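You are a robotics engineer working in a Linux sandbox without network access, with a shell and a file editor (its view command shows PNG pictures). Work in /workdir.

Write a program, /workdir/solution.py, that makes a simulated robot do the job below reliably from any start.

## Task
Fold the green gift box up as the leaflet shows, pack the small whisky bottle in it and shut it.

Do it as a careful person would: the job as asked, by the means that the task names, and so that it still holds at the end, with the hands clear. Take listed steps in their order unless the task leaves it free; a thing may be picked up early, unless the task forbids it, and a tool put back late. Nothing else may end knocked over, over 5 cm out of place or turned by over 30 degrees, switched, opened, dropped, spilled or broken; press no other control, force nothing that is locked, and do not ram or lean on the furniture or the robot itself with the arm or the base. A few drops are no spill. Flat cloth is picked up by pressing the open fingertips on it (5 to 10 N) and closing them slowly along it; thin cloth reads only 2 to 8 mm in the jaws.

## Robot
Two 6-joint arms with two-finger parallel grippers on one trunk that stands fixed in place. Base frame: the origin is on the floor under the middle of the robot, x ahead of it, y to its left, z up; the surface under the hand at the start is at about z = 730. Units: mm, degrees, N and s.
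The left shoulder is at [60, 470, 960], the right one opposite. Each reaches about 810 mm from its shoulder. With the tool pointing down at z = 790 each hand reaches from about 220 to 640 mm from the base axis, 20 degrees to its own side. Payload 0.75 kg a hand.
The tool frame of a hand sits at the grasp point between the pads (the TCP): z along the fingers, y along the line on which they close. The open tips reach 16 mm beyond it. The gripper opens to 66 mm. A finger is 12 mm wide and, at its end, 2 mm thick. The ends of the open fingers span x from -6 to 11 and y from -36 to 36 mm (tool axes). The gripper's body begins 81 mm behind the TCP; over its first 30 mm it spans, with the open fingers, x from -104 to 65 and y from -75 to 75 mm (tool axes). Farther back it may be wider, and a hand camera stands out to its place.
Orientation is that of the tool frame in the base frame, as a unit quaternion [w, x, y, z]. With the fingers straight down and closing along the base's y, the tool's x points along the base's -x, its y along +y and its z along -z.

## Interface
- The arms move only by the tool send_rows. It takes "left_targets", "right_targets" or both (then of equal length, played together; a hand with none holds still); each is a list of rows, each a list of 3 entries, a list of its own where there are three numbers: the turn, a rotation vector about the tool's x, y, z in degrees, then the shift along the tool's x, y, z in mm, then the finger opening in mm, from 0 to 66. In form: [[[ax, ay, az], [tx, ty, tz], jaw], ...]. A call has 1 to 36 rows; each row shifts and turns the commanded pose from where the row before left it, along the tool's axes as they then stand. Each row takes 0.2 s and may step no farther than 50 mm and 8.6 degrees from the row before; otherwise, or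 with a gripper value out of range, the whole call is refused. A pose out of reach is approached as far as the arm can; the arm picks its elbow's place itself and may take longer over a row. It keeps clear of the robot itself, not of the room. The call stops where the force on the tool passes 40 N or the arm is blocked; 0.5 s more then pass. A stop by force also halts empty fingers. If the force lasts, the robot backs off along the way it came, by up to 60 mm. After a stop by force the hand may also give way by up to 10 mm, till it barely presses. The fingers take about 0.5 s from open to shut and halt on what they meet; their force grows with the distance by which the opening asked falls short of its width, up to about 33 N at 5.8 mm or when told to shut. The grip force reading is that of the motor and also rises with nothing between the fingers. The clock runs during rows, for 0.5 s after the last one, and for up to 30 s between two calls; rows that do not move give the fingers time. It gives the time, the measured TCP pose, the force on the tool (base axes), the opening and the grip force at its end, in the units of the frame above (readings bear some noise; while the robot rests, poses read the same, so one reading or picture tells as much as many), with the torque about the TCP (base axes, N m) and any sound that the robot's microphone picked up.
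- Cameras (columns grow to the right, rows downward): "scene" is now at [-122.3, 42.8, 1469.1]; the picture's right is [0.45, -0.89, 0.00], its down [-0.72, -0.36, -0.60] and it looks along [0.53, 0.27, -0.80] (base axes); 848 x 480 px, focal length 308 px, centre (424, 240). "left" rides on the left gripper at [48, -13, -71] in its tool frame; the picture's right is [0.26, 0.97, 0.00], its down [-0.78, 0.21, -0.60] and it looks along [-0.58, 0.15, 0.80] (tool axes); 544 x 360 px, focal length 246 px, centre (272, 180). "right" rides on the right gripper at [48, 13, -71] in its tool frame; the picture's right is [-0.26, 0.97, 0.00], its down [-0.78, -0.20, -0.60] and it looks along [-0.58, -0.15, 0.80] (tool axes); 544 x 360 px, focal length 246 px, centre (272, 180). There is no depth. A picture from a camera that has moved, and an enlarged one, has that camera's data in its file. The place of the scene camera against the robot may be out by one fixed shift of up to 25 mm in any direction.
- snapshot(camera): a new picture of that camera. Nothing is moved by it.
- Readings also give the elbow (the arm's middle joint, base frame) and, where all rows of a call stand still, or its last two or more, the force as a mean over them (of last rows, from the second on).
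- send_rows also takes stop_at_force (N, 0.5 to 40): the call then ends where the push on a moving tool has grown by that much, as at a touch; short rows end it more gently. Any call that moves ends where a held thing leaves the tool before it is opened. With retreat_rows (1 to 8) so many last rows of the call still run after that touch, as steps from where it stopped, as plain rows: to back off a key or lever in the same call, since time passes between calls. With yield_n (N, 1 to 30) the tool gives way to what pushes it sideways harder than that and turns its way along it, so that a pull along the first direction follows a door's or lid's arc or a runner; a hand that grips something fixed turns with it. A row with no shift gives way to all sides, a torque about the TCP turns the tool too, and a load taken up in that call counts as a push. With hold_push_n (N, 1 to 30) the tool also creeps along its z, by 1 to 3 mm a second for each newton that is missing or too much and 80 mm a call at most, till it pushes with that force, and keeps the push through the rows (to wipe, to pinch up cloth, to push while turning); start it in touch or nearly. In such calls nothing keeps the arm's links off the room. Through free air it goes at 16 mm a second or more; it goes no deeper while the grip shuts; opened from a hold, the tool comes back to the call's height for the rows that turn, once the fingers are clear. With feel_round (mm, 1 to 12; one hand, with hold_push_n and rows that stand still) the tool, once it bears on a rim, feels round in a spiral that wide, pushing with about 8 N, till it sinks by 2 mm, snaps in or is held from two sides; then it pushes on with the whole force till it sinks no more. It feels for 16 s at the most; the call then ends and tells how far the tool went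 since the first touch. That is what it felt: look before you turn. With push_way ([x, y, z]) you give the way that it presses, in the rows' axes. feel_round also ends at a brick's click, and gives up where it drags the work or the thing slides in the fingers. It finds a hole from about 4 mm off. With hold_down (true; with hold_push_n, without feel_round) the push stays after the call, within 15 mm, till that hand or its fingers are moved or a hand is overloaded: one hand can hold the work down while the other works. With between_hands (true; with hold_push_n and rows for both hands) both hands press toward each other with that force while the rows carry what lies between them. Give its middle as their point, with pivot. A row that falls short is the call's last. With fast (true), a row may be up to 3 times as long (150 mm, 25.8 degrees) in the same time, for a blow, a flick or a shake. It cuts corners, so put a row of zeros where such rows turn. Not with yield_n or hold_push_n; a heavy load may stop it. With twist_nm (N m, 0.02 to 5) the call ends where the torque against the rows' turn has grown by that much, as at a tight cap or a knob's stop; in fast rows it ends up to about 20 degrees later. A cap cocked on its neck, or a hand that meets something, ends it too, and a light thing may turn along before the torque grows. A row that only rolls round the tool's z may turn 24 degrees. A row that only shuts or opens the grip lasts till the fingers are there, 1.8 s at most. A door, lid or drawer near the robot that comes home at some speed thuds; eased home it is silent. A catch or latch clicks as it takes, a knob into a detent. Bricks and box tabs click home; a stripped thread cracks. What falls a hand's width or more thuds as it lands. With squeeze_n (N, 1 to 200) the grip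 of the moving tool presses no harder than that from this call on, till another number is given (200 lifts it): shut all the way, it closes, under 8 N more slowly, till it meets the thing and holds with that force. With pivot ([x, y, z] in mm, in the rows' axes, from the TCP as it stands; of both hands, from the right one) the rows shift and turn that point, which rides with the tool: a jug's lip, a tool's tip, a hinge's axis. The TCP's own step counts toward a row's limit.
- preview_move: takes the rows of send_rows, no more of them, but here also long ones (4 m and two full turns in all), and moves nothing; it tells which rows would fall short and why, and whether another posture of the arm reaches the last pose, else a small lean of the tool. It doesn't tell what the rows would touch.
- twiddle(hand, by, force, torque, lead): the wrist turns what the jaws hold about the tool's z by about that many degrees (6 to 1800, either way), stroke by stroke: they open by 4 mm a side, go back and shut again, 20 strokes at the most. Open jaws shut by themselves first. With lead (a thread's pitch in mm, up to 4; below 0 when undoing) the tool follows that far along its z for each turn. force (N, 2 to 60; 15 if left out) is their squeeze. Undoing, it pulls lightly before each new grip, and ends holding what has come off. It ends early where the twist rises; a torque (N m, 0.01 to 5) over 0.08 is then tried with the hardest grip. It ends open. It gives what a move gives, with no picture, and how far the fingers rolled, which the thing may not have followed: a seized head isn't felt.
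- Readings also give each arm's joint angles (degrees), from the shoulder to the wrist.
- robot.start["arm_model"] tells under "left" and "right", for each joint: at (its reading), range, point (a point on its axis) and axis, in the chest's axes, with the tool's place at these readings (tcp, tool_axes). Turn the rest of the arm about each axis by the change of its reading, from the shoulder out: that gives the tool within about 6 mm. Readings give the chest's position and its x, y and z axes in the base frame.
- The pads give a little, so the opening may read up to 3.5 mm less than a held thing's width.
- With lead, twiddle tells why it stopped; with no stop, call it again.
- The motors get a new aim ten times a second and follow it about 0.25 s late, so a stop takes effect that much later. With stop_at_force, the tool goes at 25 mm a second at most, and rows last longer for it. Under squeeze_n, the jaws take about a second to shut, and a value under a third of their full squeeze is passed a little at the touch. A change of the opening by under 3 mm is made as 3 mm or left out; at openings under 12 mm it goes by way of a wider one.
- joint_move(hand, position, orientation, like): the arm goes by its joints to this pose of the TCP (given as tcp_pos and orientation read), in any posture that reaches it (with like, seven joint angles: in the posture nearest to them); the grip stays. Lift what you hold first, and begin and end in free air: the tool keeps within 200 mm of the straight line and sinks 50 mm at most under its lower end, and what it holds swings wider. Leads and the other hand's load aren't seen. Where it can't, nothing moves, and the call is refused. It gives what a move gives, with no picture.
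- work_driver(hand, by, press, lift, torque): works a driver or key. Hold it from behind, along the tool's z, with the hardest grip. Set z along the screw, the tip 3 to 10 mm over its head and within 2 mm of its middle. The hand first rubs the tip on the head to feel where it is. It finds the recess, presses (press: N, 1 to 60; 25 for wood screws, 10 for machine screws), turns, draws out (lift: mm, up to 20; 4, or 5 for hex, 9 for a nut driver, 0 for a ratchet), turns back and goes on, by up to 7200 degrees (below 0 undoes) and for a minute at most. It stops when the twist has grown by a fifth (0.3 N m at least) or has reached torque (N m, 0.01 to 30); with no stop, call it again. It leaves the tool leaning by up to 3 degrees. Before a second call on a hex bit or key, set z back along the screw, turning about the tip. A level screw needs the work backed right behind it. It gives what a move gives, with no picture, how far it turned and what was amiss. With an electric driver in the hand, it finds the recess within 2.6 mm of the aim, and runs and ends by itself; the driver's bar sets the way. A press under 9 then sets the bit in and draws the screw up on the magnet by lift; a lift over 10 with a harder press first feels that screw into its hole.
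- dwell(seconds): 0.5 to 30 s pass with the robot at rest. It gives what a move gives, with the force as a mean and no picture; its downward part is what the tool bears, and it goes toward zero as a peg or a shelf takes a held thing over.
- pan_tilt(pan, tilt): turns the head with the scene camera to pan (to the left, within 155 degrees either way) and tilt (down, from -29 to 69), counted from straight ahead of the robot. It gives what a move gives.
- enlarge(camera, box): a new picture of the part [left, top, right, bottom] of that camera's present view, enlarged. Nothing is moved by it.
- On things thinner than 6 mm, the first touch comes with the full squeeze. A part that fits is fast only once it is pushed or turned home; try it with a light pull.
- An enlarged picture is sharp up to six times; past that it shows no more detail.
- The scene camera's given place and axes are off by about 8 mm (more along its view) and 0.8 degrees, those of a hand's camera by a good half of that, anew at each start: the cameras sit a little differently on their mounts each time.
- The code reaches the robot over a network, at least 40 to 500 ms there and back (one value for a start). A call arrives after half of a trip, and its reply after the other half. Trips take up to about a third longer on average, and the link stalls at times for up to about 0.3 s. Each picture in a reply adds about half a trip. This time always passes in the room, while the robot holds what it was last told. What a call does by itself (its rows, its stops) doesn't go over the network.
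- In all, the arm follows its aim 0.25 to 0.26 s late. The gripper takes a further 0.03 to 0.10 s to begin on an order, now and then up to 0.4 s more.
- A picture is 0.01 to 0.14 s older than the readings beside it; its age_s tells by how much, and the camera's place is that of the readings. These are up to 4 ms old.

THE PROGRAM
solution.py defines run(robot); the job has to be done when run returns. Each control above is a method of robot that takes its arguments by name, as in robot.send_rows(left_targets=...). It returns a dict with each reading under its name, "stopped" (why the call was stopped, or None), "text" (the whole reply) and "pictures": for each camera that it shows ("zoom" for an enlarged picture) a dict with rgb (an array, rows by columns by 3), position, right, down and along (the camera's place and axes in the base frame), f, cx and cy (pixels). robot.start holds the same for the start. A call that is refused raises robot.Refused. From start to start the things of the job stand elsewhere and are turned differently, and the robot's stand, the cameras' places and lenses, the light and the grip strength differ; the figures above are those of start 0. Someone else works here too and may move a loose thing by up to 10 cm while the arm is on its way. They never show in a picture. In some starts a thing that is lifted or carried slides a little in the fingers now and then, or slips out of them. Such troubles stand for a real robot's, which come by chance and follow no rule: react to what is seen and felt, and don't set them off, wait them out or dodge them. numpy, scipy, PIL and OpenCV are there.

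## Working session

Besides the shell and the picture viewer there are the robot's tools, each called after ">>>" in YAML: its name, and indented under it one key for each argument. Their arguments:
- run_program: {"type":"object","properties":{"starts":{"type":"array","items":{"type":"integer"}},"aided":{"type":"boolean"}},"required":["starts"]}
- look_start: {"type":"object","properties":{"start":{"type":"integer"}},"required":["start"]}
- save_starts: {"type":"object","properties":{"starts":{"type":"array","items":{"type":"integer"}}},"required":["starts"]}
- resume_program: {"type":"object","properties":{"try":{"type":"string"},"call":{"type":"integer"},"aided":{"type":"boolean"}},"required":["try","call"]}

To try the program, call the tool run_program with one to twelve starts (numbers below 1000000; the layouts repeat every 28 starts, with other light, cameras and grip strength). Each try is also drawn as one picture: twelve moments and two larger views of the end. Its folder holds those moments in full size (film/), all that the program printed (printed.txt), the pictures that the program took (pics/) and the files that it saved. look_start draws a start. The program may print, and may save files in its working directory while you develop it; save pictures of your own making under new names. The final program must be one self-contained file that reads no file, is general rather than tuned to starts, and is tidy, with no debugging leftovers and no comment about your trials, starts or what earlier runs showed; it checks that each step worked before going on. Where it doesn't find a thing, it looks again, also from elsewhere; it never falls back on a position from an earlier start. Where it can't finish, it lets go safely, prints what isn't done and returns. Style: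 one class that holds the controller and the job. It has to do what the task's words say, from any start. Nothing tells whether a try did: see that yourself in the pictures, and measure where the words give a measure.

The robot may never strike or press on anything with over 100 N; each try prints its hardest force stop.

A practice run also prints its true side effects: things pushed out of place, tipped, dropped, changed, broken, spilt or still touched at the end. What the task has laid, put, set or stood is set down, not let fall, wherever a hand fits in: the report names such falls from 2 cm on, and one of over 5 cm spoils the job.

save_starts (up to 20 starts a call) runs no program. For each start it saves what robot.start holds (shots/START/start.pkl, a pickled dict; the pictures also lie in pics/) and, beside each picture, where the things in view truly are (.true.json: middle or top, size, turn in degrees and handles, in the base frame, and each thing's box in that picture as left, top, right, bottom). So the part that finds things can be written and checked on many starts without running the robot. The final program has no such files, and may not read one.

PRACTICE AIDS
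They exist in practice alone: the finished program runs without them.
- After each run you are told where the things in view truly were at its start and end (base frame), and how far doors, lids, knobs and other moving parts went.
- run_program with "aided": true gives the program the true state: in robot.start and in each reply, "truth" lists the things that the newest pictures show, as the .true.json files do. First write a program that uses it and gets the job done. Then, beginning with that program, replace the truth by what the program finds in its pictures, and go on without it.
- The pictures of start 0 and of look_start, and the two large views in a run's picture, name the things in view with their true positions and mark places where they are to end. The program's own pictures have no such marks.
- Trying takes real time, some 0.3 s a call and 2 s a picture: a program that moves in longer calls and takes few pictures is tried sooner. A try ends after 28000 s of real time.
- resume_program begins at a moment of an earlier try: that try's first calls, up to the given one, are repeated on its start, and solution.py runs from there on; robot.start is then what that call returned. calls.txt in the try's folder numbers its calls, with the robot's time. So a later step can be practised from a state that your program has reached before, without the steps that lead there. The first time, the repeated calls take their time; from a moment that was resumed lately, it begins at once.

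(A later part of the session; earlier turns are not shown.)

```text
truly, at the end (base frame, mm): green gift box inside top [385.0, 0.0, 732.0], turned -91.0 degrees; end post middle [446.0, 305.0, 753.0], turned 90.0 degrees; brass finial middle [263.0, 330.0, 743.0], turned 90.0 degrees; end post middle [446.0, 385.0, 753.0], turned 90.0 degrees; green gift box left wall top middle [382.0, 79.0, 773.0], turned to 88.8 degrees (shut 90.0, open 0.0); green gift box right wall top middle [380.0, -78.0, 773.0], turned to 88.7 degrees (shut 90.0, open 0.0); green gift box left outer wall middle [382.0, 81.0, 752.0], turned to 89.3 degrees (shut 90.0, open 0.0); green gift box right outer wall middle [380.0, -81.0, 752.0], turned to 89.3 degrees (shut 90.0, open 0.0); green gift box left lid wing middle [380.0, 72.0, 757.0], turned to 91.9 degrees (shut 90.0, open 0.0); green gift box right lid wing middle [378.0, -72.0, 757.0], turned to 90.6 degrees (shut 90.0, open 0.0); green gift box left inner wall middle [382.0, 76.0, 753.0], turned to 90.2 degrees (shut 90.0, open 0.0); green gift box right inner wall middle [380.0, -76.0, 753.0], turned to 90.3 degrees (shut 90.0, open 0.0); brass finial middle [263.0, 400.0, 743.0], turned 90.0 degrees; green gift box lid middle [381.0, 0.0, 772.0], turned to 89.5 degrees (shut 90.0, open 0.0); green gift box tuck flap middle [332.0, 1.0, 753.0], turned to 89.9 degrees (shut 90.0, open 0.0); green gift box front wall middle [330.0, 1.0, 752.0], turned to 89.2 degrees (shut 90.0, open 0.0)
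truly, parts that move: green gift box right front ear turns from 90 (shut) to 0 (open) degrees: -0 at the start, -71.6 to 160 on the way, 89.4 at the end; green gift box front wall turns from 90 (shut) to 0 (open) degrees: 0 at the start, 0 to 161.9 on the way, 89.2 at the end; green gift box right outer wall turns from 90 (shut) to 0 (open) degrees: -0 at the start, -1.4 to 90.5 on the way, 89.3 at the end; green gift box right wall top turns from 90 (shut) to 0 (open) degrees: 0 at the start, -0.7 to 102.8 on the way, 88.7 at the end; green gift box right inner wall turns from 90 (shut) to 0 (open) degrees: 0 at the start, -0.5 to 107.5 on the way, 90.3 at the end; green gift box back wall turns from 90 (shut) to 0 (open) degrees: -0 at the start, -0.1 to 166.8 on the way, 91.4 at the end; green gift box lid turns from 90 (shut) to 0 (open) degrees: -0 at the start, -69.8 to 89.5 on the way, 89.5 at the end; green gift box right back ear turns from 90 (shut) to 0 (open) degrees: 0 at the start, -77.7 to 160.8 on the way, 89.4 at the end
The box is folded, packed and shut.

start 74: the program ran to its end; ended at 902 s after 455 calls; force stops 0; side effects: none; picture: runs/072_start74/film.png
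truly, at the start (base frame, mm): green gift box middle [377.0, 49.0, 731.0], turned -51.0 degrees; small whisky bottle middle [440.0, 269.0, 796.0], turned 50.0 degrees; green gift box inside top [381.0, 52.0, 732.0], turned -51.0 degrees; green gift box right front ear middle [386.0, -73.0, 731.0], turned to -0.0 degrees (shut 90.0, open 0.0); green gift box front wall middle [322.0, 4.0, 731.0], turned to 0.0 degrees (shut 90.0, open 0.0); green gift box right outer wall middle [442.0, -30.0, 731.0], turned to -0.0 degrees (shut 90.0, open 0.0); green gift box right wall top middle [457.0, -48.0, 731.0], turned to 0.0 degrees (shut 90.0, open 0.0); green gift box right inner wall middle [471.0, -66.0, 731.0], turned to 0.0 degrees (shut 90.0, open 0.0); brass finial middle [313.0, 480.0, 743.0], turned 90.0 degrees; end post middle [496.0, 455.0, 753.0], turned 90.0 degrees; green gift box left lid wing middle [435.0, 209.0, 731.0], turned to 0.0 degrees (shut 90.0, open 0.0); green gift box right back ear middle [495.0, 16.0, 731.0], turned to 0.0 degrees (shut 90.0, open 0.0); green gift box left front ear middle [260.0, 82.0, 731.0], turned to -0.0 degrees (shut 90.0, open 0.0); green gift box left back ear middle [369.0, 171.0, 731.0], turned to 0.0 degrees (shut 90.0, open 0.0); green gift box back wall middle [433.0, 95.0, 731.0], turned to -0.0 degrees (shut 90.0, open 0.0); green gift box left outer wall middle [313.0, 128.0, 731.0], turned to -0.0 degrees (shut 90.0, open 0.0)
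truly, at the end (base frame, mm): green gift box inside top [384.0, 12.0, 732.0], turned -89.0 degrees; green gift box left wall top middle [379.0, 90.0, 773.0], turned to 88.9 degrees (shut 90.0, open 0.0); green gift box right wall top middle [381.0, -67.0, 773.0], turned to 89.2 degrees (shut 90.0, open 0.0); green gift box left outer wall middle [379.0, 93.0, 752.0], turned to 89.3 degrees (shut 90.0, open 0.0); green gift box left lid wing middle [377.0, 84.0, 756.0], turned to 89.7 degrees (shut 90.0, open 0.0); green gift box left inner wall middle [379.0, 88.0, 753.0], turned to 90.1 degrees (shut 90.0, open 0.0); folded red t-shirt middle [452.0, -414.0, 759.0], turned -89.0 degrees; green gift box right outer wall middle [381.0, -69.0, 752.0], turned to 89.3 degrees (shut 90.0, open 0.0); green gift box right lid wing middle [379.0, -61.0, 756.0], turned to 89.9 degrees (shut 90.0, open 0.0); green gift box right inner wall middle [381.0, -64.0, 753.0], turned to 89.8 degrees (shut 90.0, open 0.0); folded red t-shirt middle [469.0, -409.0, 739.0], turned -91.0 degrees; end post middle [496.0, 455.0, 753.0], turned 90.0 degrees; green gift box lid middle [380.0, 12.0, 771.0], turned to 91.0 degrees (shut 90.0, open 0.0); brass finial middle [313.0, 480.0, 743.0], turned 90.0 degrees; green gift box front wall middle [329.0, 11.0, 752.0], turned to 89.1 degrees (shut 90.0, open 0.0); green gift box tuck flap middle [331.0, 11.0, 751.0], turned to 88.4 degrees (shut 90.0, open 0.0)
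truly, parts that move: green gift box right front ear turns from 90 (shut) to 0 (open) degrees: -0 at the start, -71.9 to 162.1 on the way, 89.4 at the end; green gift box front wall turns from 90 (shut) to 0 (open) degrees: 0 at the start, 0 to 162.1 on the way, 89.1 at the end; green gift box right outer wall turns from 90 (shut) to 0 (open) degrees: -0 at the start, -1.5 to 89.7 on the way, 89.3 at the end; green gift box right wall top turns from 90 (shut) to 0 (open) degrees: 0 at the start, -0.6 to 100.1 on the way, 89.2 at the end; green gift box right inner wall turns from 90 (shut) to 0 (open) degrees: 0 at the start, -0.4 to 106.7 on the way, 89.8 at the end; green gift box left lid wing turns from 90 (shut) to 0 (open) degrees: 0 at the start, 0 to 169.2 on the way, 89.7 at the end; green gift box right back ear turns from 90 (shut) to 0 (open) degrees: 0 at the start, -79.8 to 158.7 on the way, 89.4 at the end; green gift box left front ear turns from 90 (shut) to 0 (open) degrees: -0 at the start, -71.9 to 158.7 on the way, 89.4 at the end
The box is folded, packed and shut.

start 75: the program ran to its end; ended at 1116 s after 508 calls; force stops 0; side effects: none; picture: runs/072_start75/film.png
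truly, at the start (base frame, mm): green gift box middle [386.0, -105.0, 731.0], turned 157.0 degrees; small whisky bottle middle [426.0, 165.0, 796.0], turned 41.0 degrees; green gift box inside top [385.0, -109.0, 732.0], turned 157.0 degrees; green gift box left lid wing middle [409.0, -273.0, 731.0], turned to 0.0 degrees (shut 90.0, open 0.0); green gift box left back ear middle [450.0, -210.0, 731.0], turned to 0.0 degrees (shut 90.0, open 0.0); green gift box back wall middle [358.0, -171.0, 731.0], turned to -0.0 degrees (shut 90.0, open 0.0); green gift box lid middle [330.0, -236.0, 731.0], turned to -0.0 degrees (shut 90.0, open 0.0); green gift box left outer wall middle [480.0, -146.0, 731.0], turned to -0.0 degrees (shut 90.0, open 0.0); green gift box tuck flap middle [303.0, -299.0, 731.0], turned to -0.0 degrees (shut 90.0, open 0.0); green gift box left wall top middle [501.0, -155.0, 731.0], turned to -0.0 degrees (shut 90.0, open 0.0); green gift box left inner wall middle [522.0, -164.0, 731.0], turned to 0.0 degrees (shut 90.0, open 0.0); green gift box right lid wing middle [248.0, -204.0, 731.0], turned to 0.0 degrees (shut 90.0, open 0.0); green gift box right back ear middle [267.0, -130.0, 731.0], turned to 0.0 degrees (shut 90.0, open 0.0); green gift box left front ear middle [506.0, -80.0, 731.0], turned to -0.0 degrees (shut 90.0, open 0.0); green gift box front wall middle [415.0, -39.0, 731.0], turned to 0.0 degrees (shut 90.0, open 0.0); green gift box right outer wall middle [293.0, -65.0, 731.0], turned to -0.0 degrees (shut 90.0, open 0.0)
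truly, at the end (base frame, mm): green gift box inside top [394.0, 4.0, 732.0], turned -93.0 degrees; green gift box left wall top middle [394.0, 83.0, 773.0], turned to 89.3 degrees (shut 90.0, open 0.0); brass finial middle [313.0, 380.0, 743.0], turned 90.0 degrees; end post middle [496.0, 355.0, 753.0], turned 90.0 degrees; green gift box right wall top middle [386.0, -75.0, 773.0], turned to 89.4 degrees (shut 90.0, open 0.0); green gift box left outer wall middle [394.0, 85.0, 752.0], turned to 89.3 degrees (shut 90.0, open 0.0); green gift box left lid wing middle [392.0, 77.0, 756.0], turned to 88.5 degrees (shut 90.0, open 0.0); green gift box left inner wall middle [394.0, 80.0, 753.0], turned to 89.8 degrees (shut 90.0, open 0.0); green gift box right outer wall middle [386.0, -77.0, 752.0], turned to 89.3 degrees (shut 90.0, open 0.0); green gift box right inner wall middle [386.0, -72.0, 753.0], turned to 89.6 degrees (shut 90.0, open 0.0); green gift box right lid wing middle [385.0, -68.0, 756.0], turned to 91.3 degrees (shut 90.0, open 0.0); brass finial middle [313.0, 450.0, 743.0], turned 90.0 degrees; end post middle [496.0, 435.0, 753.0], turned 90.0 degrees; green gift box lid middle [390.0, 4.0, 771.0], turned to 91.3 degrees (shut 90.0, open 0.0); green gift box front wall middle [339.0, 7.0, 752.0], turned to 89.4 degrees (shut 90.0, open 0.0); green gift box tuck flap middle [341.0, 6.0, 751.0], turned to 88.1 degrees (shut 90.0, open 0.0)
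truly, parts that move: green gift box left lid wing turns from 90 (shut) to 0 (open) degrees: 0 at the start, 0 to 171.2 on the way, 88.5 at the end; green gift box left back ear turns from 90 (shut) to 0 (open) degrees: 0 at the start, -81.3 to 161.5 on the way, 89.4 at the end; green gift box back wall turns from 90 (shut) to 0 (open) degrees: -0 at the start, -0.1 to 167.7 on the way, 91.1 at the end; green gift box lid turns from 90 (shut) to 0 (open) degrees: -0 at the start, -70.1 to 91.3 on the way, 91.3 at the end; green gift box left outer wall turns from 90 (shut) to 0 (open) degrees: -0 at the start, -0.1 to 89.7 on the way, 89.3 at the end; green gift box tuck flap turns from 90 (shut) to 0 (open) degrees: -0 at the start, -0 to 111.9 on the way, 88.1 at the end; green gift box left wall top turns from 90 (shut) to 0 (open) degrees: -0 at the start, -0.5 to 101 on the way, 89.3 at the end; green gift box left inner wall turns from 90 (shut) to 0 (open) degrees: 0 at the start, 0 to 107.3 on the way, 89.8 at the end
laying the bottle by: the bottle is not in the hand
The box is folded, packed and shut.

start 76: the program ran to its end; ended at 1178 s after 494 calls; force stops 0; side effects: none; picture: runs/072_start76/film.png
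truly, at the start (base frame, mm): green gift box middle [341.0, -32.0, 731.0], turned -108.0 degrees; small whisky bottle middle [409.0, 181.0, 796.0], turned 42.0 degrees; green gift box inside top [345.0, -33.0, 732.0], turned -108.0 degrees; green gift box right back ear middle [376.0, -149.0, 731.0], turned to 0.0 degrees (shut 90.0, open 0.0); green gift box back wall middle [409.0, -54.0, 731.0], turned to -0.0 degrees (shut 90.0, open 0.0); green gift box right lid wing middle [452.0, -160.0, 731.0], turned to 0.0 degrees (shut 90.0, open 0.0); green gift box lid middle [477.0, -76.0, 731.0], turned to -0.0 degrees (shut 90.0, open 0.0); green gift box right outer wall middle [309.0, -128.0, 731.0], turned to -0.0 degrees (shut 90.0, open 0.0); green gift box right wall top middle [302.0, -151.0, 731.0], turned to 0.0 degrees (shut 90.0, open 0.0); green gift box right inner wall middle [295.0, -172.0, 731.0], turned to 0.0 degrees (shut 90.0, open 0.0); green gift box tuck flap middle [541.0, -98.0, 731.0], turned to -0.0 degrees (shut 90.0, open 0.0); green gift box left back ear middle [439.0, 41.0, 731.0], turned to 0.0 degrees (shut 90.0, open 0.0); green gift box left lid wing middle [506.0, 6.0, 731.0], turned to 0.0 degrees (shut 90.0, open 0.0); green gift box right front ear middle [243.0, -105.0, 731.0], turned to -0.0 degrees (shut 90.0, open 0.0); green gift box front wall middle [273.0, -9.0, 731.0], turned to 0.0 degrees (shut 90.0, open 0.0); green gift box left outer wall middle [373.0, 65.0, 731.0], turned to -0.0 degrees (shut 90.0, open 0.0)
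truly, at the end (base frame, mm): green gift box inside top [387.0, 11.0, 732.0], turned -95.0 degrees; green gift box left wall top middle [390.0, 89.0, 773.0], turned to 88.4 degrees (shut 90.0, open 0.0); green gift box left outer wall middle [391.0, 92.0, 752.0], turned to 89.3 degrees (shut 90.0, open 0.0); green gift box right wall top middle [376.0, -67.0, 773.0], turned to 88.1 degrees (shut 90.0, open 0.0); green gift box left lid wing middle [388.0, 83.0, 756.0], turned to 91.4 degrees (shut 90.0, open 0.0); green gift box left inner wall middle [390.0, 87.0, 753.0], turned to 90.6 degrees (shut 90.0, open 0.0); green gift box right outer wall middle [376.0, -70.0, 752.0], turned to 89.3 degrees (shut 90.0, open 0.0); green gift box right inner wall middle [377.0, -65.0, 753.0], turned to 90.9 degrees (shut 90.0, open 0.0); end post middle [496.0, 405.0, 753.0], turned 90.0 degrees; green gift box right lid wing middle [375.0, -61.0, 756.0], turned to 91.3 degrees (shut 90.0, open 0.0); brass finial middle [313.0, 430.0, 743.0], turned 90.0 degrees; folded red t-shirt middle [452.0, -464.0, 759.0], turned -89.0 degrees; green gift box lid middle [384.0, 11.0, 771.0], turned to 91.0 degrees (shut 90.0, open 0.0); folded red t-shirt middle [469.0, -459.0, 739.0], turned -91.0 degrees; green gift box front wall middle [332.0, 16.0, 752.0], turned to 89.2 degrees (shut 90.0, open 0.0); green gift box tuck flap middle [334.0, 15.0, 751.0], turned to 88.4 degrees (shut 90.0, open 0.0)
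truly, parts that move: green gift box right back ear turns from 90 (shut) to 0 (open) degrees: 0 at the start, -81.5 to 167.8 on the way, 89.4 at the end; green gift box back wall turns from 90 (shut) to 0 (open) degrees: -0 at the start, -0 to 167.8 on the way, 91.4 at the end; green gift box right lid wing turns from 90 (shut) to 0 (open) degrees: 0 at the start, 0 to 172 on the way, 91.3 at the end; green gift box lid turns from 90 (shut) to 0 (open) degrees: -0 at the start, -69.1 to 91 on the way, 91 at the end; green gift box right outer wall turns from 90 (shut) to 0 (open) degrees: -0 at the start, -6 to 90.6 on the way, 89.3 at the end; green gift box right wall top turns from 90 (shut) to 0 (open) degrees: 0 at the start, -0.3 to 103.1 on the way, 88.1 at the end; green gift box right inner wall turns from 90 (shut) to 0 (open) degrees: 0 at the start, -0.2 to 107.5 on the way, 90.9 at the end; green gift box tuck flap turns from 90 (shut) to 0 (open) degrees: -0 at the start, -0 to 117.6 on the way, 88.4 at the end
right front ear and right back ear: the flap has jammed on the finger
The box is folded, packed and shut.

start 77: the program ran to its end; ended at 961 s after 477 calls; force stops 0; side effects: none; picture: runs/072_start77/film.png
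truly, at the start (base frame, mm): green gift box middle [348.0, -166.0, 731.0], turned -125.0 degrees; small whisky bottle middle [363.0, 33.0, 796.0], turned 7.0 degrees; green gift box inside top [351.0, -169.0, 732.0], turned -125.0 degrees; green gift box left front ear middle [346.0, -44.0, 731.0], turned to -0.0 degrees (shut 90.0, open 0.0); green gift box left inner wall middle [432.0, -45.0, 731.0], turned to 0.0 degrees (shut 90.0, open 0.0); green gift box left wall top middle [419.0, -63.0, 731.0], turned to 0.0 degrees (shut 90.0, open 0.0); green gift box left outer wall middle [406.0, -82.0, 731.0], turned to -0.0 degrees (shut 90.0, open 0.0); green gift box front wall middle [289.0, -126.0, 731.0], turned to 0.0 degrees (shut 90.0, open 0.0); green gift box left back ear middle [462.0, -124.0, 731.0], turned to 0.0 degrees (shut 90.0, open 0.0); green gift box back wall middle [407.0, -207.0, 731.0], turned to -0.0 degrees (shut 90.0, open 0.0); green gift box right lid wing middle [418.0, -321.0, 731.0], turned to 0.0 degrees (shut 90.0, open 0.0); green gift box right back ear middle [349.0, -289.0, 731.0], turned to 0.0 degrees (shut 90.0, open 0.0); green gift box right front ear middle [233.0, -209.0, 731.0], turned to -0.0 degrees (shut 90.0, open 0.0); green gift box lid middle [465.0, -247.0, 731.0], turned to -0.0 degrees (shut 90.0, open 0.0); green gift box left lid wing middle [517.0, -177.0, 731.0], turned to 0.0 degrees (shut 90.0, open 0.0); end post middle [446.0, 255.0, 753.0], turned 90.0 degrees
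truly, at the end (base frame, mm): green gift box middle [381.0, 3.0, 731.0], turned -90.0 degrees; green gift box inside top [385.0, 3.0, 732.0], turned -90.0 degrees; end post middle [446.0, 255.0, 753.0], turned 90.0 degrees; end post middle [446.0, 335.0, 753.0], turned 90.0 degrees; brass finial middle [263.0, 280.0, 743.0], turned 90.0 degrees; green gift box left wall top middle [381.0, 82.0, 773.0], turned to 87.9 degrees (shut 90.0, open 0.0); brass finial middle [263.0, 350.0, 743.0], turned 90.0 degrees; green gift box right wall top middle [380.0, -75.0, 773.0], turned to 88.4 degrees (shut 90.0, open 0.0); green gift box left outer wall middle [381.0, 84.0, 752.0], turned to 89.3 degrees (shut 90.0, open 0.0); green gift box right outer wall middle [380.0, -78.0, 752.0], turned to 89.3 degrees (shut 90.0, open 0.0); green gift box left lid wing middle [379.0, 76.0, 756.0], turned to 89.6 degrees (shut 90.0, open 0.0); green gift box left inner wall middle [381.0, 79.0, 753.0], turned to 91.1 degrees (shut 90.0, open 0.0); green gift box right inner wall middle [380.0, -73.0, 753.0], turned to 90.6 degrees (shut 90.0, open 0.0); green gift box right lid wing middle [378.0, -69.0, 756.0], turned to 91.7 degrees (shut 90.0, open 0.0); green gift box lid middle [381.0, 3.0, 771.0], turned to 91.1 degrees (shut 90.0, open 0.0); green gift box front wall middle [329.0, 4.0, 752.0], turned to 89.3 degrees (shut 90.0, open 0.0)
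truly, parts that move: green gift box left front ear turns from 90 (shut) to 0 (open) degrees: -0 at the start, -72.7 to 163.6 on the way, 89.4 at the end; green gift box left inner wall turns from 90 (shut) to 0 (open) degrees: 0 at the start, 0 to 108.1 on the way, 91.1 at the end; green gift box left wall top turns from 90 (shut) to 0 (open) degrees: 0 at the start, -0.4 to 100.9 on the way, 87.9 at the end; green gift box left outer wall turns from 90 (shut) to 0 (open) degrees: -0 at the start, -0.1 to 89.8 on the way, 89.3 at the end; green gift box front wall turns from 90 (shut) to 0 (open) degrees: 0 at the start, 0 to 162.3 on the way, 89.3 at the end; green gift box left back ear turns from 90 (shut) to 0 (open) degrees: 0 at the start, -54.5 to 160.3 on the way, 89.4 at the end; green gift box back wall turns from 90 (shut) to 0 (open) degrees: -0 at the start, -0 to 161.4 on the way, 91.3 at the end; green gift box right lid wing turns from 90 (shut) to 0 (open) degrees: 0 at the start, -0.1 to 172 on the way, 91.7 at the end
The box is folded, packed and shut.

start 78: the program ran to its end; ended at 1060 s after 508 calls; force stops 0; side effects: none; picture: runs/072_start78/film.png
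truly, at the start (base frame, mm): green gift box middle [371.0, 53.0, 731.0], turned 41.0 degrees; small whisky bottle middle [411.0, 267.0, 796.0], turned 150.0 degrees; green gift box inside top [369.0, 56.0, 732.0], turned 41.0 degrees; end post middle [446.0, 405.0, 753.0], turned 90.0 degrees; end post middle [446.0, 485.0, 753.0], turned 90.0 degrees; green gift box left outer wall middle [294.0, -13.0, 731.0], turned to -0.0 degrees (shut 90.0, open 0.0); green gift box left wall top middle [276.0, -29.0, 731.0], turned to 0.0 degrees (shut 90.0, open 0.0); green gift box left inner wall middle [259.0, -44.0, 731.0], turned to 0.0 degrees (shut 90.0, open 0.0); green gift box left back ear middle [249.0, 41.0, 731.0], turned to 0.0 degrees (shut 90.0, open 0.0); green gift box left front ear middle [342.0, -65.0, 731.0], turned to -0.0 degrees (shut 90.0, open 0.0); brass finial middle [263.0, 430.0, 743.0], turned 90.0 degrees; green gift box back wall middle [324.0, 108.0, 731.0], turned to -0.0 degrees (shut 90.0, open 0.0); brass finial middle [263.0, 500.0, 743.0], turned 90.0 degrees; green gift box front wall middle [418.0, -1.0, 731.0], turned to 0.0 degrees (shut 90.0, open 0.0); green gift box left lid wing middle [210.0, 106.0, 731.0], turned to 0.0 degrees (shut 90.0, open 0.0); green gift box lid middle [278.0, 161.0, 731.0], turned to -0.0 degrees (shut 90.0, open 0.0)
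truly, at the end (base frame, mm): green gift box inside top [389.0, 8.0, 732.0], turned -89.0 degrees; green gift box left wall top middle [384.0, 86.0, 773.0], turned to 89.1 degrees (shut 90.0, open 0.0); green gift box right wall top middle [387.0, -71.0, 773.0], turned to 90.4 degrees (shut 90.0, open 0.0); end post middle [446.0, 405.0, 753.0], turned 90.0 degrees; green gift box left outer wall middle [384.0, 89.0, 752.0], turned to 89.3 degrees (shut 90.0, open 0.0); green gift box left lid wing middle [382.0, 80.0, 756.0], turned to 90.7 degrees (shut 90.0, open 0.0); green gift box left inner wall middle [384.0, 83.0, 753.0], turned to 89.9 degrees (shut 90.0, open 0.0); green gift box right outer wall middle [387.0, -74.0, 752.0], turned to 89.3 degrees (shut 90.0, open 0.0); green gift box right inner wall middle [387.0, -68.0, 753.0], turned to 88.6 degrees (shut 90.0, open 0.0); green gift box right lid wing middle [385.0, -64.0, 756.0], turned to 92.2 degrees (shut 90.0, open 0.0); folded red t-shirt middle [402.0, -464.0, 759.0], turned -89.0 degrees; brass finial middle [263.0, 430.0, 743.0], turned 90.0 degrees; folded red t-shirt middle [419.0, -459.0, 739.0], turned -91.0 degrees; green gift box lid middle [385.0, 7.0, 771.0], turned to 90.9 degrees (shut 90.0, open 0.0); end post middle [446.0, 485.0, 753.0], turned 90.0 degrees; green gift box front wall middle [334.0, 6.0, 752.0], turned to 89.0 degrees (shut 90.0, open 0.0)
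truly, parts that move: green gift box left outer wall turns from 90 (shut) to 0 (open) degrees: -0 at the start, -0 to 90.6 on the way, 89.3 at the end; green gift box left wall top turns from 90 (shut) to 0 (open) degrees: 0 at the start, -0.5 to 103.6 on the way, 89.1 at the end; green gift box left inner wall turns from 90 (shut) to 0 (open) degrees: 0 at the start, 0 to 107.8 on the way, 89.9 at the end; green gift box left back ear turns from 90 (shut) to 0 (open) degrees: 0 at the start, -80.7 to 161.7 on the way, 89.4 at the end; green gift box left front ear turns from 90 (shut) to 0 (open) degrees: -0 at the start, -75.3 to 156.4 on the way, 89.4 at the end; green gift box back wall turns from 90 (shut) to 0 (open) degrees: -0 at the start, -0.1 to 167.5 on the way, 91.5 at the end; green gift box front wall turns from 90 (shut) to 0 (open) degrees: 0 at the start, 0 to 163.3 on the way, 89 at the end; green gift box left lid wing turns from 90 (shut) to 0 (open) degrees: 0 at the start, 0 to 172 on the way, 90.7 at the end
The box is folded, packed and shut.

start 79: the program ran to its end; ended at 1142 s after 492 calls; force stops 0; side effects: none; picture: runs/072_start79/film.png
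truly, at the start (base frame, mm): green gift box middle [386.0, -81.0, 731.0], turned -123.0 degrees; small whisky bottle middle [354.0, 120.0, 796.0], turned -29.0 degrees; green gift box inside top [389.0, -83.0, 732.0], turned -123.0 degrees; green gift box left front ear middle [381.0, 42.0, 731.0], turned to -0.0 degrees (shut 90.0, open 0.0); green gift box left wall top middle [454.0, 24.0, 731.0], turned to 0.0 degrees (shut 90.0, open 0.0); green gift box front wall middle [326.0, -41.0, 731.0], turned to 0.0 degrees (shut 90.0, open 0.0); green gift box left outer wall middle [442.0, 5.0, 731.0], turned to -0.0 degrees (shut 90.0, open 0.0); green gift box left inner wall middle [467.0, 43.0, 731.0], turned to 0.0 degrees (shut 90.0, open 0.0); green gift box right back ear middle [390.0, -203.0, 731.0], turned to 0.0 degrees (shut 90.0, open 0.0); green gift box right outer wall middle [330.0, -166.0, 731.0], turned to -0.0 degrees (shut 90.0, open 0.0); green gift box right wall top middle [317.0, -186.0, 731.0], turned to 0.0 degrees (shut 90.0, open 0.0); green gift box right inner wall middle [305.0, -205.0, 731.0], turned to 0.0 degrees (shut 90.0, open 0.0); green gift box right lid wing middle [460.0, -233.0, 731.0], turned to 0.0 degrees (shut 90.0, open 0.0); green gift box back wall middle [446.0, -120.0, 731.0], turned to -0.0 degrees (shut 90.0, open 0.0); green gift box right front ear middle [272.0, -126.0, 731.0], turned to -0.0 degrees (shut 90.0, open 0.0); green gift box lid middle [505.0, -159.0, 731.0], turned to -0.0 degrees (shut 90.0, open 0.0)
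truly, at the end (base frame, mm): green gift box middle [380.0, 0.0, 731.0], turned -92.0 degrees; green gift box inside top [384.0, 0.0, 732.0], turned -92.0 degrees; end post middle [446.0, 305.0, 753.0], turned 90.0 degrees; brass finial middle [263.0, 330.0, 743.0], turned 90.0 degrees; end post middle [446.0, 385.0, 753.0], turned 90.0 degrees; green gift box right wall top middle [378.0, -79.0, 773.0], turned to 88.7 degrees (shut 90.0, open 0.0); green gift box left wall top middle [383.0, 78.0, 773.0], turned to 87.9 degrees (shut 90.0, open 0.0); green gift box right outer wall middle [378.0, -81.0, 752.0], turned to 89.3 degrees (shut 90.0, open 0.0); green gift box right inner wall middle [378.0, -76.0, 753.0], turned to 90.3 degrees (shut 90.0, open 0.0); green gift box left outer wall middle [383.0, 81.0, 752.0], turned to 89.3 degrees (shut 90.0, open 0.0); green gift box right lid wing middle [376.0, -72.0, 756.0], turned to 91.5 degrees (shut 90.0, open 0.0); green gift box left inner wall middle [383.0, 76.0, 753.0], turned to 91.1 degrees (shut 90.0, open 0.0); green gift box left lid wing middle [381.0, 72.0, 756.0], turned to 91.5 degrees (shut 90.0, open 0.0); brass finial middle [263.0, 400.0, 743.0], turned 90.0 degrees; green gift box lid middle [381.0, 0.0, 771.0], turned to 91.3 degrees (shut 90.0, open 0.0); green gift box front wall middle [329.0, 1.0, 752.0], turned to 89.3 degrees (shut 90.0, open 0.0)
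truly, parts that move: green gift box left front ear turns from 90 (shut) to 0 (open) degrees: -0 at the start, -78.4 to 158.5 on the way, 89.4 at the end; green gift box left wall top turns from 90 (shut) to 0 (open) degrees: 0 at the start, -0.5 to 102.9 on the way, 87.9 at the end; green gift box front wall turns from 90 (shut) to 0 (open) degrees: 0 at the start, 0 to 163.5 on the way, 89.3 at the end; green gift box left outer wall turns from 90 (shut) to 0 (open) degrees: -0 at the start, -0.1 to 90.6 on the way, 89.3 at the end; green gift box left inner wall turns from 90 (shut) to 0 (open) degrees: 0 at the start, 0 to 108.9 on the way, 91.1 at the end; green gift box right back ear turns from 90 (shut) to 0 (open) degrees: 0 at the start, -79.1 to 164.3 on the way, 89.4 at the end; green gift box right outer wall turns from 90 (shut) to 0 (open) degrees: -0 at the start, -2.5 to 90.6 on the way, 89.3 at the end; green gift box right wall top turns from 90 (shut) to 0 (open) degrees: 0 at the start, -1 to 102.8 on the way, 88.7 at the end
The box is folded, packed and shut.
```

```bash
cd /workdir && cmp solution.py bak/solution_072.py && echo same && ls runs | tail -15 && ls runs/072_start75 && cat runs/072_start75/printed.txt | head -40 && ls runs/072_start75/pics | wc -l
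```

```text
same
069_start19
070_start19
071_start19
072_start68
072_start69
072_start70
072_start71
072_start72
072_start73
072_start74
072_start75
072_start76
072_start77
072_start78
072_start79
calls.txt
film
film.png
pics
printed.txt
solution.py
laying the bottle by: the bottle is not in the hand
The box is folded, packed and shut.
250
```

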